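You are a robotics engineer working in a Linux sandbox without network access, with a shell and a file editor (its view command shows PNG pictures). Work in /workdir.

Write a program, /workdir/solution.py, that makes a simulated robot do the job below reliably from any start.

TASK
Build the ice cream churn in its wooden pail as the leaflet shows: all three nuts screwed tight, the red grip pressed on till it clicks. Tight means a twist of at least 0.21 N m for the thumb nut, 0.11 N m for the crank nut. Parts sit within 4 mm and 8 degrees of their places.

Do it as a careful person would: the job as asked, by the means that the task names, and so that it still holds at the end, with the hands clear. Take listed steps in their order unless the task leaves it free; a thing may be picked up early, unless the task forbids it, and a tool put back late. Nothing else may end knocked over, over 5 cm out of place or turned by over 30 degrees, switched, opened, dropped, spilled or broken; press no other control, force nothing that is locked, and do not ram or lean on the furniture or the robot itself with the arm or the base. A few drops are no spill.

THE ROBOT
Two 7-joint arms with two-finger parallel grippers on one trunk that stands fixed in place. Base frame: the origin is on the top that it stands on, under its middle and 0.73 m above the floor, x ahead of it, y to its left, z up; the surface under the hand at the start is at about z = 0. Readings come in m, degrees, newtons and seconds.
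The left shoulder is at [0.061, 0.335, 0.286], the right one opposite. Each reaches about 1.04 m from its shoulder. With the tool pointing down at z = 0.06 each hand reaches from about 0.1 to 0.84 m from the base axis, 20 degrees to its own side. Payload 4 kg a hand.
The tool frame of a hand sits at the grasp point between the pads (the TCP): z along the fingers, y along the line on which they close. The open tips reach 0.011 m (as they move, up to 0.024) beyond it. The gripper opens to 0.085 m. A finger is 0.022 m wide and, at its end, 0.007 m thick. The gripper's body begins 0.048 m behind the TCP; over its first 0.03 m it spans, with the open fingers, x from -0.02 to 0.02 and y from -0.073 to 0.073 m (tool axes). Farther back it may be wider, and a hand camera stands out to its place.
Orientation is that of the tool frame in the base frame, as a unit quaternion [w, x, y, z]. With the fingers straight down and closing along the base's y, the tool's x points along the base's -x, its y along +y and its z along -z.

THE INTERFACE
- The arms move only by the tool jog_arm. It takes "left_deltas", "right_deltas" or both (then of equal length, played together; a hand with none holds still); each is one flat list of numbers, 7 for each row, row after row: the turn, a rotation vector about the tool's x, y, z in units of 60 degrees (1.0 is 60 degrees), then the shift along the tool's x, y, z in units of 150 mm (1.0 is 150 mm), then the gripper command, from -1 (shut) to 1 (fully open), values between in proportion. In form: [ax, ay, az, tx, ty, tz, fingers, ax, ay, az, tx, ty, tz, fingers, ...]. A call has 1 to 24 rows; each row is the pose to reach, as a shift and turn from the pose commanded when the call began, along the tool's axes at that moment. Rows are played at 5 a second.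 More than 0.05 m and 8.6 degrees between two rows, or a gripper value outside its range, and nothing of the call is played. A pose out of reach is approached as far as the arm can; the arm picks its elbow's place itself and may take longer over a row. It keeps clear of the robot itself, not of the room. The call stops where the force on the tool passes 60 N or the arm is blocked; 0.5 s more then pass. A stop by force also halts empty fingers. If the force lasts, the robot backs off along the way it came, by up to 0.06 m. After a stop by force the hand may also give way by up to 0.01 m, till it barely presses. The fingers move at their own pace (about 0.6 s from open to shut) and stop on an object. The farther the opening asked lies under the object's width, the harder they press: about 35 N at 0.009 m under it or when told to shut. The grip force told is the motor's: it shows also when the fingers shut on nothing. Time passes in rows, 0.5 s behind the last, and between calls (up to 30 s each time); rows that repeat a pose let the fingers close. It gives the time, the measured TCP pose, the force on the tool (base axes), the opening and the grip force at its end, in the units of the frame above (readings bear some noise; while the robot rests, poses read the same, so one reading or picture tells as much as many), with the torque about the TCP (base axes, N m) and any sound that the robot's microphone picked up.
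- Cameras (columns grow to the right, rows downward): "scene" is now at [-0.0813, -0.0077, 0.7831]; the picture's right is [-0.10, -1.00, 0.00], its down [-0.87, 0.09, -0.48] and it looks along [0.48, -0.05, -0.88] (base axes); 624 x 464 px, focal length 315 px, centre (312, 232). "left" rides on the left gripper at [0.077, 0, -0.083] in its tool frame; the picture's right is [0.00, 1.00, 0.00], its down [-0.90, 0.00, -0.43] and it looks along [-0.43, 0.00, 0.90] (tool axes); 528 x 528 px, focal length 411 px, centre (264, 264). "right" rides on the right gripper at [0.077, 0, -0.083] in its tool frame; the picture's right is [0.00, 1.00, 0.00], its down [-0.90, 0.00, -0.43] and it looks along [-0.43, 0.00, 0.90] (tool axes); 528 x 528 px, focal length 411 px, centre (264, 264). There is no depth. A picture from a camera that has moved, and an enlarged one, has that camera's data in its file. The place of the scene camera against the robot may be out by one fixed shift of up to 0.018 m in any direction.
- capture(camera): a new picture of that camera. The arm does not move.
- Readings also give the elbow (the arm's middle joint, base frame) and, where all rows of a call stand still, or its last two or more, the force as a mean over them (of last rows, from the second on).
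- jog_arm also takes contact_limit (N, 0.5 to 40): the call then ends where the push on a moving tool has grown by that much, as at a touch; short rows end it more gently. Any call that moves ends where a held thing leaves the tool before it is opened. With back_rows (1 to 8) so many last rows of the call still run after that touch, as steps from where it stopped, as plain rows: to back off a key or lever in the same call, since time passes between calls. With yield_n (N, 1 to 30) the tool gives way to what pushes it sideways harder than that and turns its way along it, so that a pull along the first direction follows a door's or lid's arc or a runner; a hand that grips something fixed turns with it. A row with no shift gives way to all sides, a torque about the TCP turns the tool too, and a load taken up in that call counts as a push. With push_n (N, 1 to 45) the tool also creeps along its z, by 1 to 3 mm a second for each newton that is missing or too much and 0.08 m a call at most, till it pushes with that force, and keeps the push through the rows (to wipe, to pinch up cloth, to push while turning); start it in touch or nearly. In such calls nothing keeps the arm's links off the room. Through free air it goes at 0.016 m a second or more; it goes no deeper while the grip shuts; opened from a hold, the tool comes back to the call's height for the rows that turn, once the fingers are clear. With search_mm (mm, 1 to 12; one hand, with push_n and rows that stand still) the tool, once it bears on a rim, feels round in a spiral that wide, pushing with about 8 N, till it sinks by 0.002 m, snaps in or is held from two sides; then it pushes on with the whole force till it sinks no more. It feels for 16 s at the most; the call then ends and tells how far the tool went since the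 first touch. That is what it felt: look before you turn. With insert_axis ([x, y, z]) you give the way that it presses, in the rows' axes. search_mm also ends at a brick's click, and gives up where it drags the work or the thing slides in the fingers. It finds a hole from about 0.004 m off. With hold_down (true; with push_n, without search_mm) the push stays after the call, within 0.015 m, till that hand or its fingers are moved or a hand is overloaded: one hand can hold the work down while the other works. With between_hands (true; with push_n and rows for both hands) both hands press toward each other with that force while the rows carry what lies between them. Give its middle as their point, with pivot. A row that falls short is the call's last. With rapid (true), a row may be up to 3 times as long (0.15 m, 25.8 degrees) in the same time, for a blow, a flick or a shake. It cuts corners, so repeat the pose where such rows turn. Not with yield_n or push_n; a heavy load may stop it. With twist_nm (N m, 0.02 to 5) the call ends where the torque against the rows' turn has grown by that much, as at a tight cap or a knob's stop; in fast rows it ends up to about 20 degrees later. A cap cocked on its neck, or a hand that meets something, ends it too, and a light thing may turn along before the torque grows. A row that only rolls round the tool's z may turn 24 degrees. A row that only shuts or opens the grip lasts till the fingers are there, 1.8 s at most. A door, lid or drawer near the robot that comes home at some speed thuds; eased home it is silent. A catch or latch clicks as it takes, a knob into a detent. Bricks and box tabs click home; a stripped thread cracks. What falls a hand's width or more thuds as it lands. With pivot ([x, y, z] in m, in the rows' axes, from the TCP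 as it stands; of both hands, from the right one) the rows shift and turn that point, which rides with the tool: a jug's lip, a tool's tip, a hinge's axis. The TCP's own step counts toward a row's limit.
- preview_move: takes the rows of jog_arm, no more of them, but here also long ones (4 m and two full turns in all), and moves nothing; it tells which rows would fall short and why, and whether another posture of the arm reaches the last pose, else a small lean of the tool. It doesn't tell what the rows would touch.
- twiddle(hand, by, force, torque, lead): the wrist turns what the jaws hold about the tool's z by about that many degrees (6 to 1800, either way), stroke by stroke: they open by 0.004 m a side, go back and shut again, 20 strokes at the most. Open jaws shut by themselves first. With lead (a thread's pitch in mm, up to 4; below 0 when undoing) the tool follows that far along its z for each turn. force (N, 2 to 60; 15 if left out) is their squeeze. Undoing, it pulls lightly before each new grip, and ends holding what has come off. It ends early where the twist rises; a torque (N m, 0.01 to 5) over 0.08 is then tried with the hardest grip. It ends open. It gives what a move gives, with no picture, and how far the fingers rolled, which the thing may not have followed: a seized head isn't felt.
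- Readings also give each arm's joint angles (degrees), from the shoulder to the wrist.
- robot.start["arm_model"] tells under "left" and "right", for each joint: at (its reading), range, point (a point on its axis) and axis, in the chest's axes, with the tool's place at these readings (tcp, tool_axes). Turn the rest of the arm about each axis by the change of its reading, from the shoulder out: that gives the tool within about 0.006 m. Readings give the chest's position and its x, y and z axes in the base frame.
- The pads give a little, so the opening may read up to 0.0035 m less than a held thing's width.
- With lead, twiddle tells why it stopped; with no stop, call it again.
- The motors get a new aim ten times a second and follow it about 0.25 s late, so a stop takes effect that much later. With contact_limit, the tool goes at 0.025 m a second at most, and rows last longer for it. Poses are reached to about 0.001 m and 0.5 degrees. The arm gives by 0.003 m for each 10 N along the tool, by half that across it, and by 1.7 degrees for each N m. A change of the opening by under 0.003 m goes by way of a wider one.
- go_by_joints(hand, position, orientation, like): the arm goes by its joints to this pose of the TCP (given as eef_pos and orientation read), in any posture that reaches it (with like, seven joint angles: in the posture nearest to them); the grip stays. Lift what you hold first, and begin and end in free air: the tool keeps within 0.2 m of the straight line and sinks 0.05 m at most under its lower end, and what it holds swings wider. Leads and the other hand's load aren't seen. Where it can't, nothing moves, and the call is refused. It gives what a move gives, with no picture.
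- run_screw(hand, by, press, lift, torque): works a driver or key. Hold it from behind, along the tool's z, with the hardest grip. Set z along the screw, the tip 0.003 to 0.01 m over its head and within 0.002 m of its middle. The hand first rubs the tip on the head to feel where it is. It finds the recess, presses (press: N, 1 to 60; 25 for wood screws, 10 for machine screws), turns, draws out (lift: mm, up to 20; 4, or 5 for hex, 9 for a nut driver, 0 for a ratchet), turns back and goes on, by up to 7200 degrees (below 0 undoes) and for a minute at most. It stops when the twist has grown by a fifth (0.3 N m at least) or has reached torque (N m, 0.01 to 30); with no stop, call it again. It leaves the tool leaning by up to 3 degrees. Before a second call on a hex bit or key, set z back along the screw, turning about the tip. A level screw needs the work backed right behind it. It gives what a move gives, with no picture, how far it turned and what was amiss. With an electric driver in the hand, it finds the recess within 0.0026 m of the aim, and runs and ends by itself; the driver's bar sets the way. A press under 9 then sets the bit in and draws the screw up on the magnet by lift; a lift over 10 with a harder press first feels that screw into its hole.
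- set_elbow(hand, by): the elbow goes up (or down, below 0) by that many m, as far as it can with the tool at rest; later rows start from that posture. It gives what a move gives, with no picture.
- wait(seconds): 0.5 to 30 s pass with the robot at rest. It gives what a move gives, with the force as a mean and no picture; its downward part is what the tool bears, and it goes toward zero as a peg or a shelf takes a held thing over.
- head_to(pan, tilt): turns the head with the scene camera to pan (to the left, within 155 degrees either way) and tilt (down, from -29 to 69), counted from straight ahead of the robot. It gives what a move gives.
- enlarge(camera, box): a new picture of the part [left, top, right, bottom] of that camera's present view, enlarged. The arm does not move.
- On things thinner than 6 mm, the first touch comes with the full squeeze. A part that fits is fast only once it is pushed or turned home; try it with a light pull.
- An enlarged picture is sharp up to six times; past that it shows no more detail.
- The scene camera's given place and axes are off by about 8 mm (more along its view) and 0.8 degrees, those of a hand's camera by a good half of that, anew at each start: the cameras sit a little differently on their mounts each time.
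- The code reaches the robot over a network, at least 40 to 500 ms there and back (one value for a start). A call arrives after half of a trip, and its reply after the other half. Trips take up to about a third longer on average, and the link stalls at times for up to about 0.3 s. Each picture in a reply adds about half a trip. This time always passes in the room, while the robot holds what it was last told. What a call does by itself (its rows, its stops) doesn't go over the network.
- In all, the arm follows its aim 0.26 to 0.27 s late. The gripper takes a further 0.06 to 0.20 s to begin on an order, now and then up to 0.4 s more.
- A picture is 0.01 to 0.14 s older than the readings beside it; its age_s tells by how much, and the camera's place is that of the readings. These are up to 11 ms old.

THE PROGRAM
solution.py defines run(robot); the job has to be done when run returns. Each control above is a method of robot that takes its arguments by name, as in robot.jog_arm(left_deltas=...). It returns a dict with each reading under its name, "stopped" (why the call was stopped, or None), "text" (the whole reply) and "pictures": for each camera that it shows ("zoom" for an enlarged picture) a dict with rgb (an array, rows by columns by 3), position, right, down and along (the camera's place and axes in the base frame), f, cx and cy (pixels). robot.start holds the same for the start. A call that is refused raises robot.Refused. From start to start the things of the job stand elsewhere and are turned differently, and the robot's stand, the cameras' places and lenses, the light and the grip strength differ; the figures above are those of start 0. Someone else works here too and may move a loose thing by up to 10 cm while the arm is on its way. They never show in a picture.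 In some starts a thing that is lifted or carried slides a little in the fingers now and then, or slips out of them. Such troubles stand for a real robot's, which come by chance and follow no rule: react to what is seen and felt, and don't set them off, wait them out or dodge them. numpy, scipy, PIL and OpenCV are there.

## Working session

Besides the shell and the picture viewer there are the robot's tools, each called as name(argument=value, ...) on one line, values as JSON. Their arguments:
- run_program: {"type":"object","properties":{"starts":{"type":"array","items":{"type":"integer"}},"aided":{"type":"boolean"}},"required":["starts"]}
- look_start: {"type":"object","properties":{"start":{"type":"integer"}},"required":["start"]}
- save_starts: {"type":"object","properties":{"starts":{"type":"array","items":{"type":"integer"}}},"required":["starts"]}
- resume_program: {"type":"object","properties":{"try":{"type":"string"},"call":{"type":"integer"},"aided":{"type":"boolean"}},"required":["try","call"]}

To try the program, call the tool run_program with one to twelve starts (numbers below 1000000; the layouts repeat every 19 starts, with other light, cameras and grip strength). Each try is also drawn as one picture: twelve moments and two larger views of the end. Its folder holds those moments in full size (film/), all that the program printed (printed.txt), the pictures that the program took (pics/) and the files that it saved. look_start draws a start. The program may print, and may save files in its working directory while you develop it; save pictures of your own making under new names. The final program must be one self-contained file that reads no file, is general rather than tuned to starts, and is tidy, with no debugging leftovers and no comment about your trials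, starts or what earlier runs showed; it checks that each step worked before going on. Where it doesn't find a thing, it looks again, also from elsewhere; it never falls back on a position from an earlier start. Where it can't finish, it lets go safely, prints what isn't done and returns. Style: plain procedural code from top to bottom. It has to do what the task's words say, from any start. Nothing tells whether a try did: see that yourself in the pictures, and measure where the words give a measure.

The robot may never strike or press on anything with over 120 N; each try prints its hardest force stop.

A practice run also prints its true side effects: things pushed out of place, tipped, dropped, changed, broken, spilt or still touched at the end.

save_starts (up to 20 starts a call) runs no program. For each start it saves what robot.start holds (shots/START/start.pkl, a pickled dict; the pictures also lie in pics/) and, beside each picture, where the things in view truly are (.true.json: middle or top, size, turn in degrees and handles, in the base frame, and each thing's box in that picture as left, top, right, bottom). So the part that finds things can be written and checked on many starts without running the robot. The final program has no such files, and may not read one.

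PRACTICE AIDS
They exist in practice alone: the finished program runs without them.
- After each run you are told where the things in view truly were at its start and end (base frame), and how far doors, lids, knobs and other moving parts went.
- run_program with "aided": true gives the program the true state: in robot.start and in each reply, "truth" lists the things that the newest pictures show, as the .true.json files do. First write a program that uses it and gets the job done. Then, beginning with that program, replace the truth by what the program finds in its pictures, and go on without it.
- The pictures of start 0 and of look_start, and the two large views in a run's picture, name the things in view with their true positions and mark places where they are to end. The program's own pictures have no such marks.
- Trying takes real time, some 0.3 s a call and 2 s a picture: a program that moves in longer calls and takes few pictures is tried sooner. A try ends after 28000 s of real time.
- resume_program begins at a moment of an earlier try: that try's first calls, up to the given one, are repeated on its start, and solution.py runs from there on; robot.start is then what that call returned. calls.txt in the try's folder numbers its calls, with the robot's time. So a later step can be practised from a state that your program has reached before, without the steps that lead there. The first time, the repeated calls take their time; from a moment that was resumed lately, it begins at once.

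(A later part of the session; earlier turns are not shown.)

```bash
cd /workdir && cat src/g_search.py
```

```text
# ---------------------------------------------------------------- finding things in pictures
# Colours are (hue, its tolerance, least and most saturation, least and most brightness) against the table's grey.

CELL = 0.0015
WOOD, GREEN, BRASS = (29, 8, 0.25, 1, 0.85, 9), (137, 11, 0.15, 1, 0.25, 9), (58, 22, 0.12, 1, 0.55, 9)
COLOURS = {
    "pail": (29, 8, 0.25, 1, 0.3, 9), "holder": WOOD, "rack": WOOD, "bridge": GREEN, "crank": GREEN, "thumb nut": BRASS, "bush": BRASS,
    "slat": (21, 7, 0.45, 1, 0.3, 9), "pack": (215, 14, 0.25, 1, 0.25, 9), "mould": (93, 14, 0.3, 1, 0.2, 9),
    "grip": (0, 12, 0.3, 1, 0.25, 9), "crank nut": (0, 180, 0, 0.3, 0, 0.68), "can": (0, 180, 0, 0.16, 0.25, 9),
    "lid": (0, 180, 0, 0.16, 1, 9), "dasher": (0, 180, 0, 0.16, 0.8, 9), "table": (0, 180, 0, 0.1, 0.35, 9),
    "cap": (0, 180, 0, 0.25, 1.1, 9)}
SYMMETRY = {"pail": 180, "pack": 180, "dasher": 180, "holder": 180, "slat": 180, "bridge": 180, "rack": 180, "crank": 360}
PARTS = {"pail": 1, "pack": 6, "can": 1, "dasher": 1, "slat": 2, "lid": 1, "bridge": 1, "thumb nut": 2, "bush": 1,
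         "crank": 1, "crank nut": 1, "grip": 1}
HOLDER_SLOTS = (pose((0, -0.02, 0.008)), pose((0, 0.02, 0.008)))
COUNTS = dict(PARTS, holder=1, rack=1, mould=6)
NEIGHBOURS = ("rack", "mould")
SLOTS_IN = {"slat": ("holder", "dasher"), "bush": ("bridge",)}


def learn_grey(views, places):
    """Takes the usual colour at these places on the table as the camera's grey."""
    seen = [sample(view["rgb"], project(view, places[unhidden(view, places, ())])[0]) for view in views]
    rig["grey"][views[0]["camera"]] = np.median(np.vstack(seen), axis=0)


def colour_mask(view, kind):
    if "hsv" not in view["cache"]:
        balanced = cv2.GaussianBlur(view["rgb"].astype(np.float32), (0, 0), 0.6) / rig["grey"][view["camera"]]
        view["cache"]["hsv"] = cv2.cvtColor(balanced.astype(np.float32), cv2.COLOR_RGB2HSV)
    h, s, v = cv2.split(view["cache"]["hsv"])
    hue, tolerance, s0, s1, v0, v1 = COLOURS[kind]
    mask = (np.abs(wrap(h - hue)) <= tolerance) & (s >= s0) & (s <= s1) & (v >= v0) & (v <= v1)
    if COLOURS[kind] is BRASS:
        mask |= (view["rgb"][..., :2] > 240).all(-1) & (v > 1.15)
    return mask.astype(np.float32)


def open_mask(view, others=()):
    """1 where the picture shows the room; 0 at its border, on the fingers and on these things."""
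    mask = np.pad(np.ones(np.array(view["rgb"].shape[:2]) - 8, np.float32), 4)
    for solids, T, margin in [(*finger, 12) for finger in view["fingers"]] + [(t["solids"], t["T"], 2) for t in others]:
        for solid in solids:
            pixels, depth = project(view, apply(T, corners_of(solid)))
            if (depth > 0.01).any():
                outline = cv2.convexHull(np.clip(pixels[depth > 0.01], -2e4, 2e4).astype(np.int32))
                cv2.polylines(cv2.fillConvexPoly(mask, outline, 0), [outline], True, 0, margin)
    return mask


def laid_flat(views, area, height, layer_of):
    """The mean over the views of a layer made from each, as if all they show lay at this height."""
    low, high = area
    size = tuple(np.ceil((high - low) / CELL).astype(int))
    total, count = 0.0, np.full(size[::-1] + (1,), 1e-3, np.float32)
    for view in views:
        K = np.array([[view["f"], 0, view["centre"][0]], [0, view["f"], view["centre"][1]], [0, 0, 1]])
        H = K @ inverse(view["pose"])[:3] @ [[CELL, 0, low[0]], [0, CELL, low[1]], [0, 0, height], [0, 0, 1]]

        def flat(image):
            return cv2.warpPerspective(image, H, size, flags=cv2.WARP_INVERSE_MAP | cv2.INTER_LINEAR)

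        weight = flat(view["open"])[..., None]
        total = total + weight * layer_of(view, flat, (view["pose"][2, 3] - height) / view["f"])
        count += weight
    return total / count


def edge_layer(view, flat, pixel_size):
    """The direction of the edges as a doubled angle, near length 1 where they are clear."""
    image = flat(smooth(view, 0.6 * CELL / pixel_size)[0])
    gx, gy = cv2.Sobel(image, -1, 1, 0, scale=1 / 8), cv2.Sobel(image, -1, 0, 1, scale=1 / 8)
    xx, yy, xy = (cv2.transform(product, np.ones((1, 3))) for product in (gx * gx, gy * gy, gx * gy))
    return np.dstack([yy - xx, -2 * xy]) / (xx + yy + 0.025 ** 2)[..., None]


@functools.cache
def inner_points(kind):
    """Points well inside the shape."""
    skin = skin_of(SHAPES[kind], 0.02)
    points = np.random.default_rng(0).uniform(skin.min(0), skin.max(0), (20000, 3))
    return points[distance_to(SHAPES[kind], points) < -0.0012][:300]


def candidates(kind, rest, views, area, cache, count):
    """The poses at which the colour and the edges seen from above fit the kind best."""
    solids, low = SHAPES[kind], area[0]
    inner = apply(rest, inner_points(kind))
    level = np.median(inner[:, 2])
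    inner = inner[np.argsort(np.abs(inner[:, 2] - level))[:40], :2]
    colour = laid_flat(views, area, level, lambda view, flat, _: flat(colour_mask(view, kind))[..., None])[..., 0]
    eye = apply(inverse(rest), 9 * UP)
    points, tangents = edges_of(solids, eye, 0.002)
    keep = ~hidden_by(solids, points + 0.0005 * eye / 9, eye, 0.0002)
    points, tangents = apply(rest, points), tangents @ rest[:3, :3].T
    keep &= np.abs(tangents[:, 2]) < 0.5
    points, tangents = (a[keep][::1 + keep.sum() // 90] for a in (points, tangents))
    heights = np.round(points[:, 2] / 0.004) * 0.004
    period = SYMMETRY.get(kind, 1) if tilt_of(rest) % 179 < 1 else 360
    yaws = np.arange(0, period, np.clip(np.degrees(0.004 / norm(points[:, :2]).max()), 2.5, 10))
    turns = [about("z", yaw)[:2, :2] for yaw in yaws]
    ring = np.vstack([inner @ R.T for R in turns] + [-inner]) / CELL
    kernel = np.histogram2d(ring[:, 1], ring[:, 0], 181, [[-90.5, 90.5]] * 2)[0].astype(np.float32)
    likely = cv2.filter2D(colour, -1, kernel / kernel.sum(), borderType=cv2.BORDER_CONSTANT)[::2, ::2]
    cells = np.argwhere(likely > max(0.45 * likely.max(), 0.03))[:, ::-1] * 2
    if not len(cells):
        return []

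    def gather(layer, offsets):
        at = np.clip(cells[:, None] + np.round(offsets / CELL).astype(int), 0, np.array(colour.shape[::-1]) - 1)
        return layer[at[..., 1], at[..., 0]]

    scores = np.zeros((len(yaws), len(cells)))
    for height in np.unique(heights):
        if height not in cache:
            cache[height] = cv2.GaussianBlur(laid_flat(views, area, height, edge_layer), (0, 0), 0.8)
        for k, R in enumerate(turns):
            along = tangents[heights == height, :2] @ R.T
            doubled = np.c_[along[:, 0] ** 2 - along[:, 1] ** 2, 2 * along[:, 0] * along[:, 1]]
            scores[k] += np.einsum("cpk,pk->c", gather(cache[height], points[heights == height, :2] @ R.T), doubled)
    scores = scores / len(points) * [gather(colour, inner @ R.T).mean(1) for R in turns]
    best, found = scores.max(0), []
    while len(found) < count and best.max() > 0.03:
        k = best.argmax()
        found.append((best[k], pose((*(low + cells[k] * CELL), 0), yaws[scores[:, k].argmax()]) @ rest))
        best[norm(cells - cells[k]) * CELL < 0.02] = 0
    return found


def colour_share(kind, points, views, blockers):
    """The share of the points that have the kind's colour, and in how many views a point is seen."""
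    shares = []
    for view in views:
        seen = points[unhidden(view, points, blockers)]
        shares += list(sample(colour_mask(view, kind), project(view, seen)[0])) if len(seen) else []
    return (float(np.mean(shares)) if shares else 0.0), len(shares) / len(points)


def edges_agree(view, T, points, tangents, reach):
    """From 0 to 1 for each edge point: whether the picture has a clear edge there that runs the same way."""
    pixels, normals, size = edge_normals(view, T, points, tangents)
    span = max(reach / np.median(size), 1.5)
    offset, strength = find_edges(view, pixels, normals, span)
    image, at = smooth(view, max(span / 6, 0.4 * view["zoom"], 0.7))[0], pixels + offset[:, None] * normals
    across, along = (norm(sample(image, at + way) - sample(image, at - way)) for way in (normals, normals[:, ::-1] * (1, -1)))
    return np.minimum(strength / CLEAR_EDGE, 1) * np.exp(-2 * (offset / span) ** 2) * (along < 0.25 * across)


def best_turn(kind, solids, views, T, blockers, reach, trust=0.0):
    """T turned about its own z to where the pictures have the edges and the colour of these solids of the kind.

    Another turn than T's own has to do better by the share trust.
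    """
    yaws, scores = np.arange(0, SYMMETRY[kind], 3), []
    inner = inner_points(kind)[distance_to(solids, inner_points(kind)) < 0]
    for yaw in yaws:
        turned, hits = T @ pose(yaw=yaw), [np.zeros(20)]
        for view in views:
            points, tangents = visible_edges(view, solids, turned, blockers, reach)
            hits += [edges_agree(view, turned, points, tangents, reach)] if len(points) else []
        colour = 1 if kind == "dasher" else colour_share(kind, apply(turned, inner), views, blockers)[0]
        scores.append(np.concatenate(hits).mean() * (0.1 + colour) * (1 + trust * (yaw == 0)))
    TEST['turns'] = np.c_[yaws, scores]  #DBG
    return T @ pose(yaw=yaws[np.argmax(scores)])


def agreement(kind, T, views, blockers):
    """How closely the edges in the views follow those of the kind at T: about 0.6 or more if they are its own."""
    seen = [(view, *visible_edges(view, SHAPES[kind], T, blockers, 0.003)) for view in views]
    return np.concatenate([[0]] + [edges_agree(view, T, *edges, 0.0015) for view, *edges in seen if len(edges[0])]).mean()


def overlaps(kind, T, others):
    body, others = apply(T, inner_points(kind)), [t for t in others if t["kind"] not in SLOTS_IN.get(kind, ())]
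    return any((distance_to(t["solids"], apply(inverse(t["T"]), body)) < 0).mean() > 0.15 for t in others)


def fit_level(thing, views, T, reaches, spacing=0.002):
    """Fits the thing's place and yaw, starting from T. Returns the pose and its support."""
    spins = thing["kind"] in SYMMETRY or tilt_of(T) % 175 > 5
    free = (2 * reaches[0], 2 * reaches[0], 0, 0, 0, spins * 2 * reaches[0] / thing["size"])
    return fit(views, thing["solids"], T, free, reaches, blockers_but(thing), spacing, pose(apply(T, thing["middle"])))


def fit_freely(thing, views, T, reaches, spacing=0.002):
    free = (2 * reaches[0],) * 3 + (2 * reaches[0] / thing["size"],) * 3
    return fit(views, thing["solids"], T, free, reaches, blockers_but(thing), spacing, pose(apply(T, thing["middle"])))


def area_round(views, centre, radius):
    """The square to search; it also marks in each view what the known things leave open."""
    for view in views:
        view["open"] = open_mask(view, [t for t in standing() if t["kind"] != "wall"])
    return np.array([centre[:2] - radius, centre[:2] + radius])


def upright_ones(kind, views, area, cache):
    """The poses, each with a merit, in which the views show a thing of this kind upright on the work table."""
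    blockers, found = blockers_but(), []
    for _, T in candidates(kind, np.eye(4), views, area, cache, COUNTS[kind] + 2):
        if overlaps(kind, T, standing()):
            continue
        if kind == "pail":
            T = fit(views, PAIL[:3], T, (0.02, 0.02, 0, 0, 0, 0), (0.005, 0.003), blockers, 0.005)[0]
            T = best_turn(kind, PAIL[3:], views, T, blockers + [(PAIL[:1], T)], 0.004)
        T, support = fit_level(new_thing(kind, T), views, T, (0.005, 0.003, 0.002), 0.003)
        colour, seen = colour_share(kind, apply(T, inner_points(kind)[:80]), views, blockers)
        with_it = blockers + [(SHAPES[kind], T)]
        if kind == "holder":
            colour = max(colour_share("slat", apply(T @ slot, inner_points("slat")[:40]), views, with_it)[0]
                         for slot in HOLDER_SLOTS)
        around = lattice(T[:3, 3], 0.05 + norm(inner_points(kind)[:, :2]).max(), 0.02, 0)
        table = colour_share("table", around, views, with_it)[0]
        TEST.setdefault('props', []).append((kind, T, _, support, colour, seen, table))  #DBG
        agree = agreement(kind, T, views, blockers)
        least = (0.62, 0.2, 0.3, 0.4) if kind in NEIGHBOURS else (0.77, 0.6 if kind == "lid" else 0.33, 0.9, 0.5)
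        if (np.array([support, agree, seen, colour]) > least).all() and table > 0.5:
            found.append((support + agree + table / 2, kind, T))
    return found


def find(kinds, views, centre, radius):
    """Adds to the known things those of these kinds that the views show upright near the centre."""
    area, cache = area_round(views, centre, radius), {}
    found = [entry for kind in kinds if len(things(kind)) < COUNTS[kind]
             for entry in upright_ones(kind, views, area, cache)]
    for _, kind, T in sorted(found, key=lambda entry: -entry[0]):
        if len(things(kind)) < COUNTS[kind] and not overlaps(kind, T, standing()):
            world["things"].append(new_thing(kind, T, "loose" if kind in PARTS else "fixed"))


def find_all(views, centre, radius):
    small = ("crank", "thumb nut", "bush", "crank nut", "grip")
    for kinds in (("pail", "can", "lid", "bridge"), ("pack", "dasher", "holder") + NEIGHBOURS, small):
        find(kinds, views, centre, radius)
    for holder in things("holder") if not things("slat") else ():
        world["things"] += [dict(new_thing("slat", holder["T"] @ slot), on=holder) for slot in HOLDER_SLOTS]


# ---------------------------------------------------------------- finding a part that lies anyhow


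@functools.cache
def rests_of(kind):
    """The poses in which the kind lies still on a table, the upright one first."""
    faces = ConvexHull(np.vstack([corners_of(s) for s in SHAPES[kind]])).equations
    middle, rests = inner_points(kind).mean(0) * (kind == "crank", 0, 1), {}
    for down, height in [(-UP, middle[2])] + sorted(zip(faces[:, :3], -faces @ np.r_[middle, 1]), key=lambda f: f[1]):
        foot, (x, y, z) = middle + height * down, down
        side = down if kind == "crank" else (x * x, x * y, z) if kind in SYMMETRY else (z,)
        if (faces @ np.r_[foot, 1]).max() < 1e-5:
            spin = pose(yaw=bearing(down) if abs(z) < 0.999 else 0)
            rest = pose(pitch=np.degrees(np.arccos(np.clip(-z, -1, 1)))) @ inverse(spin) @ pose(-foot)
            rests.setdefault(tuple(np.round(np.array(side) * 5) + 0.0), rest if kind in SYMMETRY else rest @ spin)
    return list(rests.values())


def colour_volume(kind, views, low, high, step):
    """For a grid of places: above 0 where the views show the kind's colour and no known thing accounts for it."""
    places = np.stack(np.meshgrid(*(np.arange(a, b, step) for a, b in zip(low, high)), indexing="ij"), -1)
    flat, alike = places.reshape(-1, 3), [t for t in standing() if COLOURS.get(t["kind"]) == COLOURS[kind]]
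    votes = []
    for view in views:
        pixels, depth = project(view, flat)
        colour = colour_mask(view, kind)
        picture = colour * open_mask(view, alike) - 2 * (1 - colour) * open_mask(view)
        votes.append(sample(picture, pixels) * in_frame(view, pixels) * (depth > 0.02))
    likely = np.flatnonzero((np.array(votes) > 0.5).any(0))
    blockers = [(t["solids"], t["T"]) for t in standing()
                if norm(np.clip(middle_of(t), low, high) - middle_of(t)) < t["size"] + 0.1]
    volume = np.full(len(flat), -1.0)
    if len(likely):
        seen = np.array([unhidden(view, flat[likely], blockers) for view in views])
        volume[likely] = np.maximum((np.array(votes)[:, likely] * seen).sum(0) / (seen.sum(0) + 1), -1)
    return volume.reshape(places.shape[:3])


def poses_by_colour(part, views, centre, radius):
    """Various poses in which the part fills the largest patch of its colour that the views agree on."""
    kind, size, dice = part["kind"], part["size"], rig["dice"]
    low, step = np.r_[centre[:2] - radius, 0.002], 0.006
    volume = colour_volume(kind, views, low, np.r_[centre[:2] + radius, 0.25], step)
    volume = gaussian_filter(np.maximum(volume - 0.55, 0), size / 3 / step, mode="constant")
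    if volume.max() <= 0:
        return []
    spot = low + step * np.array(np.unravel_index(volume.argmax(), volume.shape))
    low, step = np.maximum(spot - 1.5 * size - 0.01, (-9, -9, 0)), size / 16
    volume = colour_volume(kind, views, low, spot + 1.5 * size + 0.01, step)
    volume = gaussian_filter(np.pad(volume, 1, constant_values=-1), 0.7)
    inner, count = inner_points(kind)[:70] - part["middle"], 1200
    turns, middles, scores = Rotation.random(count, 0), np.tile(spot, (count, 1)), np.full(count, -9.0)
    for stride in np.geomspace(0.5, 0.04, 50):
        new_turns = Rotation.from_rotvec(dice.normal(0, 0.6 * stride, (count, 3))) * turns
        new_middles = middles + dice.normal(0, 0.4 * stride * size, (count, 3))
        cells = (inner @ new_turns.as_matrix().transpose(0, 2, 1) + new_middles[:, None] - low) / step + 1.5
        new_scores = volume[tuple(np.clip(cells.astype(int), 0, np.array(volume.shape) - 1).T)].mean(0)
        better = new_scores > scores
        turns = Rotation.from_quat(np.where(better[:, None], new_turns.as_quat(), turns.as_quat()))
        middles[better], scores[better] = new_middles[better], new_scores[better]
    poses, marks = [], []
    for k in np.argsort(-scores)[:400]:
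        T = twist(np.r_[middles[k], turns[k].as_rotvec()]) @ pose(-part["middle"])
        mark = np.r_[middles[k] / size, T[:3, 2], np.outer(T[:3, 0], T[:3, 0]).ravel() * (kind in SYMMETRY)]
        if len(poses) < 14 and all(norm(mark - old) > 0.3 for old in marks):
            poses.append(T)
            marks.append(mark)
    return poses


def judged(part, views, T, fitting):
    """Fits the part from the pose T. Returns a score up to 1, lower where nothing shows the part, and the pose."""
    kind = part["kind"]
    T, support = fitting(part, views, T, (0.006, 0.003, 0.002, 0.0012), max(0.002, part["size"] / 20))
    if apply(T, part["skin"])[:, 2].min() < -0.003 or overlaps(kind, T, standing()):
        return 0.0, T
    colour, seen = colour_share(kind, apply(T, inner_points(kind)[:80]), views, blockers_but())
    support = 0.65 * support + 0.5 * min(agreement(kind, T, views, blockers_but()), 0.7)
    score = support * min(1, 0.15 + 1.5 * colour) * min(1, 0.4 + seen) - 0.05 * (fitting is fit_freely)
    if kind == "pack":
        cap = colour_share("cap", apply(T, lattice((0, 0), 0.004, 0.004, 0.093)), views, blockers_but())
        score -= 0.2 * (1 - cap[0]) * min(1, cap[1]) + 0.2 * (tilt_of(T) > 135)
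    TEST.setdefault('props', []).append((round(score, 2), fitting.__name__, show(T), round(support, 2), round(colour, 2), round(seen, 2)))  #DBG
    return score, T


def best_pose(kind, views, centre, radius, places, hints=()):
    """The pose that best suits the views: on the table, in or over one of the places, or wherever its colour is.

    Returns a score up to 1 and the pose.
    """
    part, dice = new_thing(kind, np.eye(4)), rig["dice"]
    area, cache = area_round(views, centre, radius), {}
    places = [T for T in places if norm(T[:2, 3] - centre[:2]) < radius + part["size"]]
    level = [T for rest in rests_of(kind) for _, T in candidates(kind, rest, views, area, cache, 2)] + places
    found = [judged(part, views, T, fit_level) for T in level] + [(0.0, None)]
    if max(score for score, _ in found) > 0.9:
        return max(found, key=lambda entry: entry[0])

    def jiggled(T, size):
        middle = pose(part["middle"])
        return T @ middle @ twist(dice.normal(0, (size,) * 3 + (min(size / part["size"], 0.2),) * 3)) @ inverse(middle)

    free = [jiggled(raised(T, height), 0.004) for T in places for height in np.linspace(0, SEATS[kind].first, 24 // len(places))]
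    free += poses_by_colour(part, views, centre, radius) if COLOURS[kind][1] < 180 or kind == "crank nut" else []
    found += [judged(part, views, T, fit_freely) for T in free + list(hints)]
    for k in range(36):
        found.sort(key=lambda entry: -entry[0])
        score, T = found[k % 3 * (len(found) > 3)]
        if 0.3 < score < 0.88:
            flip = pose(part["middle"], roll=180 * (k < 3)) @ pose(-part["middle"])
            found.append(judged(part, views, jiggled(T @ flip, 0.004), fit_freely))
    return max(found, key=lambda entry: entry[0])
```

```bash
cd /workdir && cat src/i_plan.py
```

```text
# ---------------------------------------------------------------- choosing how to move a part

# Where the fingertips hold a part (x, y, z), its width there (all mm), the yaw of the hand, and a cost.
HOLDS = {
    "pail": [(0, 85.4, 72, 9, 0, 0)],
    "pack": [(0, 0, 73, 22, 0, 0), (0, 0, 73, 45.5, 90, 1.5)],
    "can": [(0, 47.4, 94, 3.8, 0, 0)],
    "dasher": [(0, 0, 135, 13.7, 0, 0)],
    "slat": [(2.5, 0, 80, 5, 0, 0), (2.5, 0, 85, 5, 0, 1.5)],
    "lid": [(0, 0, 19.5, 29.4, 0, 0)],
    "bridge": [(0, 0, 2.5, 38, 0, 0), (36, 0, 2.5, 38, 0, 0.7), (70, 0, 2.5, 38, 0, 2)],
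    "thumb nut": [(0, 0, 5, 29.6, 0, 0)],
    "bush": [(0, 0, 13.7, 30, 0, 0), (0, 0, 9, 30, 0, 1)],
    "crank": [(0, 0, 3, 25.8, 0, 0), (32, 0, 2, 17.5, 0, 1.5), (0, 0, 10.5, 27.8, 90, 3)],
    "crank nut": [(0, 0, 5, 28, 0, 0)],
    "grip": [(0, 0, 21, 24.3, 0, 0), (0, 0, 28, 24.3, 0, 1)],
}
# The same for a part that lies anyhow, but with a point on the line on which the pads close.
LINES = {
    "pack": [(0, 0, z, width, yaw, abs(z - 50) / 25) for z in (25, 47, 68) for width, yaw in ((22, 0), (45.5, 90))],
    "can": [(0, 47.4, 99, 3.8, 0, 0)],
    "dasher": [(0, 0, 135, 13.7, 0, 0.5), (0, 0, 105, 13.7, 0, 0)],
    "slat": [(0, 0, z, width, yaw, 0) for z in (12, 45, 65, 82) for width, yaw in ((5, 0), (19.7, 90))],
    "lid": [(0, 0, 22, 29.4, 0, 0)],
    "bridge": [(x, 0, 7.5, 38, 0, x / 40) for x in (0, 36, 70)],
    "thumb nut": [(0, 0, 12, 29.6, 0, 0)],
    "bush": [(0, 0, 16, 30, 0, 0), (0, 0, 3, 18, 0, 0.5)],
    "crank": [(0, 0, 8, 25.8, 0, 0), (32, 0, 4.5, 17.5, 0, 0), (62, 0, 30, 7.9, 0, 2), (62, 0, 30, 7.9, 90, 2)],
    "crank nut": [(0, 0, 12, 28, 0, 0)],
    "grip": [(0, 0, 30, 24.3, 0, 0)],
}
# The tool's pose in the part's frame as it comes and once it holds, the width held, openings to come with, and a cost.
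Grasp = collections.namedtuple("Grasp", "approach hold width gaps cost")
# For each kind: the part that it goes on, its seats there, the height of its foot when seated, the heights over that
# at which it meets the first and the last rim, and how far over the seat it may be let go.
Seat = collections.namedtuple("Seat", "base places height first last drop")
SEATS = {
    "pack": Seat("pail", [pose(yaw=a) @ pose((0.0648, 0, 0), 90) for a in range(30, 360, 60)], 0.012, 0.095, 0.014, 0.02),
    "can": Seat("pail", [pose()], 0.012, 0.095, 0.014, 0.004),
    "dasher": Seat("can", [pose()], 0.016, 0.104, 0.01, 0.0),
    "slat": Seat("dasher", [pose((0.0317, 0, 0)), pose((-0.0317, 0, 0))], 0.02, 0.1, 0.0125, 0.012),
    "lid": Seat("dasher", [pose()], 0.112, 0.09, 0.008, 0.006),
    "bridge": Seat("pail", [pose()], 0.15, 0.052, 0.012, 0.003),
    "thumb nut": Seat("pail", [pose((0.101, 0, 0)), pose((-0.101, 0, 0))], 0.1723, 0.0067, 0.0057, 0.0),
    "bush": Seat("dasher", [pose()], 0.1525, 0.0495, 0.0125, 0.009),
    "crank": Seat("dasher", [pose()], 0.1715, 0.0305, 0.012, 0.002),
    "crank nut": Seat("dasher", [pose()], 0.1935, 0.0085, 0.007, 0.0),
    "grip": Seat("crank", [pose((0.062, 0, 0))], 0.1805, 0.0375, 0.008, 0.0),
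}
PAD_SHIFTS = np.array([(x, 0, z / 2) for x in range(-10, 11) for z in range(-20, 21)]) / 1e3
AWKWARD = 16
CENTRED_BY = {"lid": "can", "bush": "bridge"}


def key_of(T):
    return (np.round(T[:3], 4) + 0.0).tobytes()


def turns_of(kind):
    """The yaws by which a part can be turned and still be held, or seated, in the same way."""
    return range(0, 360, 15 if kind == "dasher" else SYMMETRY.get(kind, 15))


def openings(width, skew=0):
    return [min(width + more + abs(skew) * 0.0006, FULL_GAP) for more in (0.024, 0.014, 0.008)]


@functools.cache
def grasps_of(kind):
    """The ways to hold an upright part. The fingers may come askew to flat sides, and turn the part as they close."""
    grasps, part = {}, [new_thing(kind, np.eye(4))]
    skews = (0, -15, 15, -30, 30) if kind in ("pack", "crank") else (0,)
    for hold, flip, pitch, skew in itertools.product(HOLDS[kind], (0, 180), range(-60, 76, 15), skews):
        x, y, tip, width, yaw, cost = hold
        tips, width = np.array([x, y, max(tip, 1.5 + 11 * abs(np.sin(np.radians(pitch))))]) / 1e3, width / 1e3
        back, gaps = POINTING_DOWN @ pose((0, 0, -reach_of_tips(width))), openings(width, skew)
        A, G = pose(tips, yaw + flip + skew, pitch) @ back, pose(tips, yaw + flip, pitch) @ back
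        if room_of(*hand_shape(gaps[1]), A, part, 0.01) > 0.001:
            for turn in (pose(yaw=spin) for spin in turns_of(kind)):
                grasps[key_of(turn @ A)] = Grasp(turn @ A, turn @ G, width, gaps, cost + abs(skew) / 6)
    return list(grasps.values())


@functools.cache
def pad_contacts(kind):
    """For each way to turn the hand on a part: the fingertips' pose, the width, a cost, and the square millimetres
    of the part that lie between the pads for each of PAD_SHIFTS."""
    contacts = []
    grid = np.stack(np.meshgrid(np.arange(-21, 21) + 0.5, 0, np.arange(-80, 20) / 2 + 0.25, indexing="ij"), -1) / 1e3
    for line, flip, pitch in itertools.product(LINES[kind], (0, 180), range(0, 360, 15)):
        *point, width = np.array(line[:4]) / 1e3
        tips, touch = pose(point, line[4] + flip, pitch) @ POINTING_DOWN, []
        for side in (-1, 1):
            points = apply(tips, grid.reshape(-1, 3) + (0, side * max(width / 2 - 0.0012, 0), 0))
            inside = (distance_to(SHAPES[kind], points) < 0.0005).reshape(42, 100)
            touch.append(np.lib.stride_tricks.sliding_window_view(inside, (22, 60)).sum((2, 3)).ravel() / 2)
        contacts.append((tips, width, line[5], np.min(touch, axis=0)))
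    return contacts


def unspin(kind, G):
    """The turn of a round part about its axis that brings the line on which the pads close along y."""
    return pose(yaw=0 if kind in SYMMETRY else 90 - bearing(G[:3, 1]))


def grasps_between(part, rest):
    """The ways to hold the part as it lies and to set it down in that rest, with much of it between the pads."""
    kind, grasps, alone = part["kind"], {}, [new_thing(part["kind"], np.eye(4))]
    for (tips, width, cost, touch), spin in itertools.product(pad_contacts(kind), turns_of(kind)):
        G, back = pose(yaw=spin) @ tips, pose((0, 0, -reach_of_tips(width)))
        ends = part["T"] @ G, rest @ unspin(kind, G) @ G
        if max(T[2, 2] for T in ends) > 0.1 or len(turns_of(kind)) > 2 and abs(ends[0][2, 1]) > 0.14:
            continue
        clear = np.min([pads_height(T @ back, width) + PAD_SHIFTS @ T[2, :3] for T in ends], axis=0) > 0.0003
        merit = touch * clear - 20 * norm(PAD_SHIFTS)
        for deepest in (0.01, 0.002, -0.005):
            best = np.argmax(merit * (PAD_SHIFTS[:, 2] <= deepest))
            H = G @ pose(PAD_SHIFTS[best]) @ back
            if merit[best] >= 10 and room_of(*hand_shape(openings(width)[1]), H, alone, 0.01) > 0.001:
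                grasps[key_of(H)] = Grasp(H, H, width, openings(width), 30 / np.sqrt(touch[best]) + cost)
    return list(grasps.values())


def height_to_clear(thing, T, within):
    """How far the thing at T must rise to be well over all that stands near it."""
    skin, tallest = apply(T, thing["skin"]), 0.0
    low, high = skin.min(0) - within, skin.max(0) + within
    for neighbour in standing(thing):
        points = apply(neighbour["T"], neighbour["skin"])
        near = ((points > low) & (points < high))[:, :2].all(1)
        if near.any() and neighbour["kind"] in SHAPES:
            tallest = max(tallest, points[near, 2].max())
    return tallest + 0.02 - skin[:, 2].min()


def reach_cost(hand, T):
    q = joints_for(hand, T) if T[2, 2] < 0.1 else None
    if q is None or joint_room(hand, q * [0, 0, 0, 1, 0, 0, 0]) < 4:
        return np.inf
    return abs(q[6]) / 150 + (180 - tilt_of(T)) / 24


def pads_height(T, width):
    """How high the lowest corner of the closed pads is with the tool at T."""
    return apply(T, (0, 0, reach_of_tips(width)))[2] - np.abs(T[2, :2]) @ (0.011, width / 2 + 0.007)


def station(hand, T, gap, others, tops, least, drop=0.0):
    """How the hand can come straight down to T, or to at most drop over it; None if it cannot.

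    It starts from as near to the higher of the tops as the arm allows.
    """
    stop = next((h for h in np.arange(0, drop + 1e-6, 0.001) if hand_room(raised(T, h), gap, others, 0.004) >= least), None)
    if stop is None:
        return None
    height, tightest = stop + 0.004, 0.012
    while height < max(tops):
        room = hand_room(raised(T, height), gap, others)
        if room < least:
            return None
        height, tightest = height + max(room, 0.005), min(tightest, room)
    for top in np.linspace(max(tops), tops[0], 1 + int(np.ceil((max(tops) - tops[0]) / 0.03))):
        posture = posture_for(hand, [raised(T, h) for h in np.linspace(stop, top, 4)], gap)
        if posture:
            return dict(gap=gap, top=top, stop=stop, swivel=posture[0],
                        cost=posture[1] + (0.012 - tightest) * 200 + (max(tops) - top) * 40
                        + stop * 60 + max(stop - 0.011, 0) * 1000)
    return None


def pick_station(hand, part, grasp):
    """The station for taking a part. Where the part itself is in the way, the hand comes the last bit along its axis."""
    T, tops = part["T"] @ grasp.approach, (0.05, max(0.08, height_to_clear(part, part["T"], 0.06)))
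    if hand_room(part["T"] @ grasp.hold, grasp.width, standing(part), 0.002) < 0.0005:
        return None
    for gap in grasp.gaps:
        found, lead = station(hand, T, gap, standing(part), tops, 0.002), np.eye(4)
        if found and any(hand_room(raised(T, h), gap, [part]) < 0.001 for h in (0.01, 0.02, 0.035, 0.05)):
            lead = pose((0, 0, -0.05))
            found = station(hand, T @ lead, gap, standing(), tops, 0.002)
        if found:
            eye = eye_of(hand, raised(T @ lead, found["top"]))
            seen = unhidden(eye, outline_of(part), blockers_but(part))
            return dict(found, lead=lead, cost=found["cost"] + (grasp.gaps[0] - gap) * 100 + 6 * (1 - seen.mean()) ** 2)
    return None


def place_station(hand, part, goal, G, width, depth, drop):
    """The station for a part held at G that has to sink by depth from where it can first touch."""
    tops = depth + 0.02, max(0.05, height_to_clear(part, goal, 0.15))
    return station(hand, goal @ G, width + (0.005 if width < 0.01 else 0.008), standing(part), tops, 0.001, drop)


def plan_move(parts, grasps, goals, depth, drop):
    """The easiest way to take one of the parts to one of the goals, which come with costs; or None."""
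    reach, stations, options = {}, {}, []

    def quick(hand, T, width):
        key = hand, key_of(T)
        if key not in reach:
            reach[key] = reach_cost(hand, T) if pads_height(T, width) > 0.0002 else np.inf
        return reach[key]

    for hand, grasp, part in itertools.product(HANDS, grasps, parts):
        bias = 0 if hand == "right" else 2 if hand in rig["calibrated"] else 5
        begin = bias + grasp.cost + quick(hand, part["T"] @ grasp.approach, grasp.width)
        spin = unspin(part["kind"], grasp.hold)
        for goal, more in [(goal @ spin, more) for goal, more in goals if begin < np.inf]:
            end = more + quick(hand, raised(goal @ grasp.hold, drop / 2), grasp.width)
            options += [(begin + end, hand, part, grasp, goal)] * int(end < np.inf)
    best = None
    for bound, hand, part, grasp, goal in sorted(options, key=lambda option: option[0]):
        if best and bound >= best["cost"] - 0.3:
            break
        start, end = (hand, "pick", key_of(part["T"] @ grasp.approach)), (hand, "place", key_of(goal @ grasp.hold))
        if start not in stations and stations.get(end, True):
            stations[start] = pick_station(hand, part, grasp)
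        if end not in stations and stations.get(start):
            stations[end] = place_station(hand, part, goal, grasp.hold, grasp.width, depth, drop)
        if stations.get(start) and stations.get(end):
            cost = bound + stations[start]["cost"] + stations[end]["cost"]
            if not best or cost < best["cost"]:
                best = dict(cost=cost, hand=hand, part=part, grasp=grasp, goal=goal, pick=stations[start],
                            place=stations[end])
    return best


def base_of(kind):
    return things(SEATS[kind].base, "placed")[0]


def free_seats(kind):
    """The seats of this kind that are still empty, the one nearest to the right arm's foot first."""
    base = base_of(kind)["T"]
    seats = [pose((*base[:2, 3], SEATS[kind].height), yaw_of(base)) @ seat for seat in SEATS[kind].places]
    seats = [S for S in seats if all(norm(S[:2, 3] - t["T"][:2, 3]) > 0.025 for t in things(kind, "placed"))]
    seats.sort(key=lambda S: norm(S[:2, 3] - rig["arm"]["right"]["shoulder"][:2]))
    return seats[::-1] if kind == "slat" else seats


def outward_at(place, hand="right"):
    return bearing(place - rig["arm"][hand]["shoulder"])


def hand_over(place, width, roll):
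    """The right tool's pose with the fingertips at that place, rolled clockwise."""
    return pose(place + UP * reach_of_tips(width), outward_at(place) + 180 - roll) @ POINTING_DOWN


def plan_seating(kind, parts):
    seat = free_seats(kind)[0]
    goals = [(seat @ pose(yaw=turn), 0) for turn in ((0, 180) if kind == "crank" else turns_of(kind))]
    if kind == "dasher":
        goals = [(goal, abs(wrap(yaw_of(goal) - outward_at(seat[:3, 3]), 180)) / 45) for goal, _ in goals]
    return plan_move(parts, grasps_of(kind), goals, SEATS[kind].first, SEATS[kind].drop)


def room_for_nuts(T):
    """How much room the right hand has to turn the thumb nuts of a pail at T, up to what is ample."""
    postures = [joints_for("right", hand_over(apply(T @ stud, (0, 0, 0.173)), 0.03, roll))
                for stud in SEATS["thumb nut"].places for roll in (-100, 0, 100)]
    return min([0.045] + [-1 if q is None else arm_room("right", q, 0.043) for q in postures])


def plan_sliding(pail):
    """A short slide of the pail that gives the hand more room at its nuts, if that is needed; or None."""
    now, goals = room_for_nuts(pail["T"]), []
    for way, length, turn in itertools.product(range(0, 360, 20), (0.02, 0.04), (-22, -11, 0, 11, 22)) if now < 0.04 else ():
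        goal = shifted(pail["T"], length * about("z", way)[:, 0]) @ pose(yaw=turn)
        room = room_for_nuts(goal)
        steps = (blend(pail["T"], goal, share) for share in (1, 0.7, 0.4))
        if room > now + 0.008 and all(room_of(PAIL, pail["skin"], T, standing(pail), 0.02) > 0.01 for T in steps):
            goals.append((goal, (0.045 - room) * 400 + length * 20 + abs(turn) / 30))
    return plan_move([pail], [g for g in grasps_of("pail") if tilt_of(g.hold) > 145], goals, 0, 0) if goals else None


def free_slots():
    slots = [holder["T"] @ slot for holder in things("holder") for slot in HOLDER_SLOTS]
    return [S for S in slots if all(apart(S, slat["T"]) > 0.01 for slat in things("slat", "loose"))]


def free_spots(part):
    """A few roomy places, easy for the right arm, within the stretch of table on which the parts were found."""
    cells = lattice(world["field"].mean(0), 0.5, 0.025, 0.01)
    cells = cells[(np.c_[cells[:, :2], np.ones(len(cells))] @ ConvexHull(world["field"]).equations.T).max(1) < 0]
    room = np.min([distance_to(solids, apply(inverse(T), cells + UP * height))
                   for solids, T in blockers_but(part) for height in (0, 0.1)], axis=0)
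    stretch = norm(cells[:, :2] - rig["arm"]["right"]["shoulder"][:2])
    merit = np.minimum(room, 0.14) - 0.3 * np.maximum(np.abs(stretch - 0.45) - 0.12, 0)
    merit, spots = merit + 0.01 * rig["dice"].random(len(cells)), []
    merit[norm(cells - middle_of(part)) < 0.05] -= 0.05
    for _ in range(4):
        spots.append(cells[merit.argmax()] * (1, 1, 0))
        merit[norm(cells - spots[-1]) < 0.1] = -9
    return spots


def plan_setting_down(part):
    """A move that stands the part upright in a free place or, failing that, lays it on its side there; or None."""
    kind, spots = part["kind"], [pose(spot, yaw) for spot in free_spots(part) for yaw in range(0, 360, 30)]
    side = next(rest for rest in rests_of(kind) if 50 < tilt_of(rest) < 130)
    for rest in (np.eye(4), side, side @ pose(yaw=180)):
        in_holder = kind == "slat" and tilt_of(rest) < 1
        goals = [spot @ rest for spot in spots]
        goals = [goal for goal in goals if room_of(part["solids"], part["skin"], goal, standing(part), 0.02) > 0.015]
        grasps = grasps_between(part, rest) + (grasps_of(kind) if max(tilt_of(part["T"]), tilt_of(rest)) < 10 else [])
        plan = plan_move([part], grasps, [(goal, 0) for goal in (free_slots() if in_holder else goals)], 0.02 * in_holder, 0)
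        if plan:
            return plan
    return None


def ways_to_take(part):
    """In how many ways a hand can take the upright part, counted up to three."""
    ways = (pick_station(hand, part, grasp) for hand in HANDS for grasp in sorted(grasps_of(part["kind"]), key=lambda g: g.cost)
            if reach_cost(hand, part["T"] @ grasp.approach) < np.inf)
    return len(list(itertools.islice(filter(None, ways), 3)))


def shut_in_by(kind):
    """A loose part that would be hard to take once the next seat of this kind is filled, or None."""
    everything, seat = world["things"], free_seats(kind)[0]
    for part in things(state="loose"):
        if part["kind"] != kind or PARTS[kind] > 1:
            if norm(part["T"][:2, 3] - seat[:2, 3]) < 0.22 and not part.get("tried early"):
                world["things"] = everything + [new_thing(kind, seat, "placed")]
                after = ways_to_take(part)
                world["things"] = everything
                if after < 3 and after < ways_to_take(part):
                    part["tried early"] = True
                    return part
    return None


def in_the_way_of(part):
    """The movable part that most keeps the hand from this one, or None."""
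    movable = [t for t in standing(part) if can_be_taken(t) and apart(t["T"], part["T"]) < 0.25]
    everything = world["things"]
    world["things"] = [t for t in everything if not any(t is m for m in movable)]
    plan = plan_setting_down(part) if movable else None
    world["things"] = everything
    if plan is None:
        return None
    T, gap = part["T"] @ plan["grasp"].approach, plan["pick"]["gap"]
    return min(movable, key=lambda t: min(hand_room(raised(T, h), gap, [t], 0.05) for h in (0, 0.02, 0.04, 0.07)))
```

```bash
cd /workdir && sed -n 1,290p src/j_build.py
```

```text
# ---------------------------------------------------------------- looking again


def outline_of(thing, T=None):
    return apply(thing["T"] if T is None else T, thing["skin"][::5])


def share_in_sight(thing, view):
    """The share of the thing's edges that neither the frame nor another thing keeps from the view."""
    eye = apply(inverse(thing["T"]), view["pose"][:3, 3])
    points = edges_of(thing["solids"], eye, 0.004)[0]
    points = points[~hidden_by(thing["solids"], points, eye)]
    return float(unhidden(view, apply(thing["T"], points), blockers_but(thing)).mean())


def refitted(thing, views, reaches=(0.004, 0.002, 0.001)):
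    """The thing's pose with its place and yaw corrected from the views, or None if they do not bear it out."""
    T, support = fit_level(thing, views, thing["T"], reaches)
    say("  refit", thing["kind"], "v", views[0]["n"], ((T - thing["T"])[:2, 3] * 1e3).round(2), round(wrap(yaw_of(T) - yaw_of(thing["T"])), 1), "sup", round(support, 2), "seen", round(share_in_sight(thing, views[0]), 2))  #DBG
    return T if support > 0.6 else None


def refit(thing, views, reaches=(0.004, 0.002, 0.001)):
    """Corrects the pose of a thing from the views. Returns whether they bear it out."""
    T = refitted(thing, views, reaches)
    if T is not None:
        set_pose(thing, T)
    return T is not None


def forget(thing):
    """Strikes a thing, and what sits on it, from the known things."""
    for rider in [t for t in world["things"] if t["on"] is thing]:
        forget(rider)
    world["things"] = [t for t in world["things"] if t is not thing]


def give_up_place(thing, why="is not where it was"):
    """Ends the step, and has the thing looked for anew."""
    world["last seen"] = middle_of(thing)
    forget(thing["on"] if thing["on"] and thing["on"]["kind"] == "holder" else thing)
    raise Trouble(f"the {thing['kind']} {why}")


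def check_surroundings(hand, part):
    """Makes sure that the part and the loose things near it still stand where they stood."""
    view = take(hand)
    if part["on"] and part["on"]["kind"] == "holder":
        refit(part["on"], [view], (0.008, 0.004, 0.002, 0.001))
    if not (refit(part, [view]) or refit(part, [view], (0.01, 0.006, 0.003, 0.001))):
        give_up_place(part)
    for thing in standing(part):
        if thing["state"] == "loose" and apart(thing["T"], part["T"]) < 0.15 + thing["size"]:
            if share_in_sight(thing, view) > 0.7 and refitted(thing, [view]) is None:
                give_up_place(thing)


def can_be_taken(thing):
    return thing["state"] == "loose" or thing["kind"] == "pack" and not things("can", "placed")


def places_for(kind):
    """The free seats of the kind, if their base is there, and the slats' free slots."""
    seats = free_seats(kind) if things(SEATS[kind].base, "placed") else []
    return seats + (free_slots() if kind == "slat" else [])


def sits_in(kind, T, place, slack=0.0):
    """Whether a part at T sits in that place; slack is how much lower it may be."""
    off = inverse(place) @ T
    turned = kind in SYMMETRY and kind != "dasher" and abs(wrap(yaw_of(off), 180)) > 6
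    return norm(off[:2, 3]) < 0.0035 and -0.004 - slack < off[2, 3] < 0.003 and tilt_of(off) < 5 and not turned


def add_part(kind, T):
    """Takes note of a part that was found, which may have come to sit in its seat."""
    part = new_thing(kind, T if kind in SYMMETRY else T @ pose(yaw=bearing(T[2, :2].round(6))))
    for place in places_for(kind):
        if sits_in(kind, T, place):
            part["T"] = pose((*T[:2, 3], place[2, 3]), yaw_of(T))
            if any(apart(place, slot) < 0.001 for slot in free_slots()):
                part["on"] = things("holder")[0]
            else:
                part.update(state="placed", on=base_of(kind))
    say("FOUND", kind, part["state"], show(part["T"]))  #DBG
    world["things"].append(part)


def hand_to_look_at(place):
    """Readies the hand that can best look at a place: the right one, unless the left is much nearer."""
    right, left = (norm(place[:2] - rig["arm"][hand]["shoulder"][:2]) for hand in HANDS)
    hand = "left" if right > max(0.7, left + 0.1) else "right"
    stretch = np.clip(left if hand == "left" else right, 0.3, 0.6)
    poses = [folded_pose(hand, np.clip(outward_at(place, hand), -140, 140) + turn, stretch, 0.33) for turn in (-20, 0, 20)]
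    make_way(hand, [joints_for(hand, T) for T in poses])
    if hand not in rig["calibrated"]:
        calibrate(hand, place)
    return hand


def find_missing(views, centre, radius):
    """Takes a close look wherever the views hint at a missing part, and notes the parts that are borne out."""
    find(["holder"], views, centre, radius)
    for kind in missing_parts():
        while kind in missing_parts():
            score, T = best_pose(kind, views, centre, radius, places_for(kind))
            say("hint", kind, round(score, 2), T is not None and show(T))  #DBG
            if score < 0.4:
                break
            points = outline_of(new_thing(kind, T))
            close = look_closely(hand_to_look_at(points.mean(0)), points)
            score, T = best_pose(kind, close, points.mean(0), 0.04, places_for(kind), [T])
            say("close", kind, "v", close[0]["n"], round(score, 2), T is not None and show(T))  #DBG
            if score < 0.66:
                break
            add_part(kind, T)


def follow_pail(views):
    """Corrects the pail's pose, with all that is in it; searches for it if it has been moved."""
    pail, everything = things("pail")[0], world["things"]
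    if max(share_in_sight(pail, view) for view in views) < 0.15 or refit(pail, views):
        return
    world["things"] = [t for t in everything if t["state"] != "placed"]
    found = upright_ones("pail", views, area_round(views, pail["T"][:3, 3], 0.25), {})
    world["things"] = everything
    if found:
        T = max(found, key=lambda entry: entry[0])[2]
        set_pose(pail, pose(T[:3, 3], yaw_of(pail["T"]) + wrap(yaw_of(T) - yaw_of(pail["T"]), 180)))


def take_stock(centre):
    """Checks the things round a place, and looks for missing parts there and then farther and farther off."""
    for radius, count in ((0.2, 3), (0.35, 4), (0.65, 7), (0.65, 7)):
        hand = hand_to_look_at(centre)
        set_fingers(hand, FULL_GAP)
        views = cover(hand, centre, radius, 0.15 + radius / 3, count)
        follow_pail(views)
        for thing in [t for t in standing() if can_be_taken(t) or t["kind"] == "holder"]:
            clear = [view for view in views if share_in_sight(thing, view) > 0.5]
            if len(clear) > 1 and norm(middle_of(thing) - centre) < radius + 0.1 and not refit(thing, clear):
                forget(thing)
        find_missing(views, centre, radius + 0.05)
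        if not missing_parts():
            return
        if radius > 0.3:
            centre = things("pail")[0]["T"][:3, 3]
    raise Trouble("not found: " + ", ".join(missing_parts()))


def calibrate(hand, centre):
    """Calibrates the second hand's camera against the pictures of the first."""
    views = cover(hand, centre, 0.36, 0.15, 3, rolls=round_of_rolls(hand, -110, 0, 110))
    learn_grey(views, lattice(centre, 0.3, 0.03))
    calibrate_on_spots(hand, views + world["views"])
    calibrate_on_things(hand, views)
    rig["calibrated"].add(hand)


# ---------------------------------------------------------------- taking a part and putting it down


def lower(hand, way, limit=6):
    """Goes slowly through the poses, stopping at a touch. Returns how far from the last it ends."""
    length = sum(apart(a, b) for a, b in zip(way, way[1:]))
    lead_in = int(np.ceil(apart(tool(hand), way[0]) / 0.02))
    if lead_in > 1:
        jog(hand, way[:1], step=0.02)
    reply = jog(hand, way, step=max(0.002, length / (23 - len(way))), contact_limit=limit)
    say("  lower", round(length * 1e3), "ends", ((tool(hand) - way[-1])[:3, 3] * 1e3).round(1), "F", reading(hand, "wrist_force"), bool(reply["stopped"]))  #DBG
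    return apart(tool(hand), way[-1])


def holds(hand):
    """Whether the fingers are kept from closing as far as they are told."""
    return gap_of(hand) > rig["gap"][hand] + 0.0015


def check_hold(hand):
    part = rig["held"][hand]
    if not holds(hand) or abs(gap_of(hand) - part["width"]) > 0.004:
        raise Trouble(f"the {part['kind']} is not properly between the fingers")


def pick_up(plan):
    """Looks at the part from above and again with the fingers round it, takes it and lifts it."""
    hand, part, grasp, at = plan["hand"], plan["part"], plan["grasp"], plan["pick"]

    def before(height):
        return raised(part["T"] @ grasp.approach @ at["lead"], height)

    set_fingers(hand, at["gap"])
    travel(hand, before(at["top"]), at["swivel"])
    check_surroundings(hand, part)
    way = [before(at["top"])] + [before(0)] * int(at["lead"][2, 3] < 0)
    short = lower(hand, way + [part["T"] @ grasp.approach])
    if short > 0.003 or not refit(part, [take_close(hand, outline_of(part))], (0.002, 0.001)):
        jog(hand, way[::-1])
        give_up_place(part)
    set_fingers(hand, max(grasp.width - 0.012, 0))
    error = inverse(tool(hand)) @ part["T"] @ grasp.approach
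    part.update(state="held", on=None, width=grasp.width, origin=(part["T"], at),
                in_hand=pose(error[:3, 3] * (1, 0, 1)) @ inverse(grasp.hold))
    rig["held"][hand] = part
    say("  closed gap", round(gap_of(hand) * 1e3, 1), "force", reading(hand, "gripper_force"), show(error))  #DBG
    check_hold(hand)
    T = aim_of(hand)
    jog(hand, [raised(T, 0.01), raised(T, 0.02), raised(T, 0.035), raised(T, at["top"])], step=0.025)
    check_hold(hand)


def fit_in_hand(hand, view, jammed=False):
    """Corrects the pose of the held part where the view shows that it has slid or, once jammed, swung between the pads.

    Only edges that run from one pad to the other tell of that, and a slat held flat has too few for the swing.
    """
    part, T = rig["held"][hand], view["tool"]
    frame, P = pose(apply(T, (0, 0, 0.015)), bearing(T[:3, 1]) - 90), T @ part["in_hand"]
    swings = (0, 0.08) if jammed and (part["kind"] != "slat" or part["width"] > 0.01) else (0,)

    def attempt(sunk, swing):
        free, reaches = (0.0003, 0.0001, 0.005, 0, swing, 0), (0.005,) * (swing > 0) + (0.003, 0.0015, 0.001)
        S, support = fit([view], part["solids"], raised(P, -sunk), free, reaches, (), 0.0005, frame, T[:3, 1])
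        return support - 5 * apart(S, P) - 0.1 * (swing > 0), S

    merit, S = max((attempt(*start) for start in itertools.product((0, 0.005, 0.01), swings)), key=lambda a: a[0])
    say("  in hand v", view["n"], show(inverse(frame) @ S @ inverse(P) @ frame), round(merit, 2))  #DBG
    if merit > 0.5 and (turn_between(S, P) > 0.5 or not -0.0015 < (S - P)[2, 3] < 0.0025):
        say("  SLID")  #DBG
        part["T"], part["in_hand"] = S, inverse(T) @ S


def let_go(hand, gap, top):
    """Opens the fingers a little and draws the hand straight up."""
    rig["held"][hand] = None
    set_fingers(hand, gap)
    T = aim_of(hand)
    jog(hand, [raised(T, 0.005), raised(T, 0.015), raised(T, 0.03), raised(T, max(top, 0.035))], step=0.025)


def put_down(hand, goal, at):
    """Carries the held part to a free place, lowers it till it touches, and lets go."""
    part = rig["held"][hand]

    def target(height):
        return raised(goal, height) @ inverse(part["in_hand"])

    travel(hand, target(at["top"]), at["swivel"])
    for attempt in range(3):
        fit_in_hand(hand, take_close(hand, outline_of(part, tool(hand) @ part["in_hand"])), attempt > 0)
        short = lower(hand, [target(0.035), target(-0.004)], 4) - 0.004
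        if not holds(hand):
            raise Trouble(f"the {part['kind']} has slipped out")
        if short < 0.008 or attempt == 2:
            break
        jog(hand, [target(0.035)])
    forget(part)
    let_go(hand, at["gap"], at["top"])
    add_part(part["kind"], goal)
    part = world["things"][-1]
    if not refit(part, [take_close(hand, outline_of(part))]):
        give_up_place(part)


def put_in(plan):
    """Carries the held part over its seat, looks at both, lowers it, lets go, and checks how it sits."""
    hand, part, at = plan["hand"], plan["part"], plan["place"]
    kind, pail = part["kind"], things("pail")[0]
    base, seat = base_of(kind), SEATS[kind]
    on_base = inverse(plan["base pose"]) @ plan["goal"]

    def goal():
        G = base["T"] @ on_base
        return G if kind in SYMMETRY else shifted(plan["goal"], (G - plan["goal"])[:3, 3])

    def target(height):
        return raised(goal(), height) @ inverse(part["in_hand"])

    travel(hand, target(at["top"]), at["swivel"])
    check_hold(hand)
    view = take(hand)
    fit_in_hand(hand, view)
    if not refit(pail, [view]) and share_in_sight(pail, view) > 0.2:
        raise Trouble("the pail is not where it was")
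    height = seat.first + 0.01
    for attempt in range(4):
        jog(hand, [target(height)], step=0.02)
        check_hold(hand)
```

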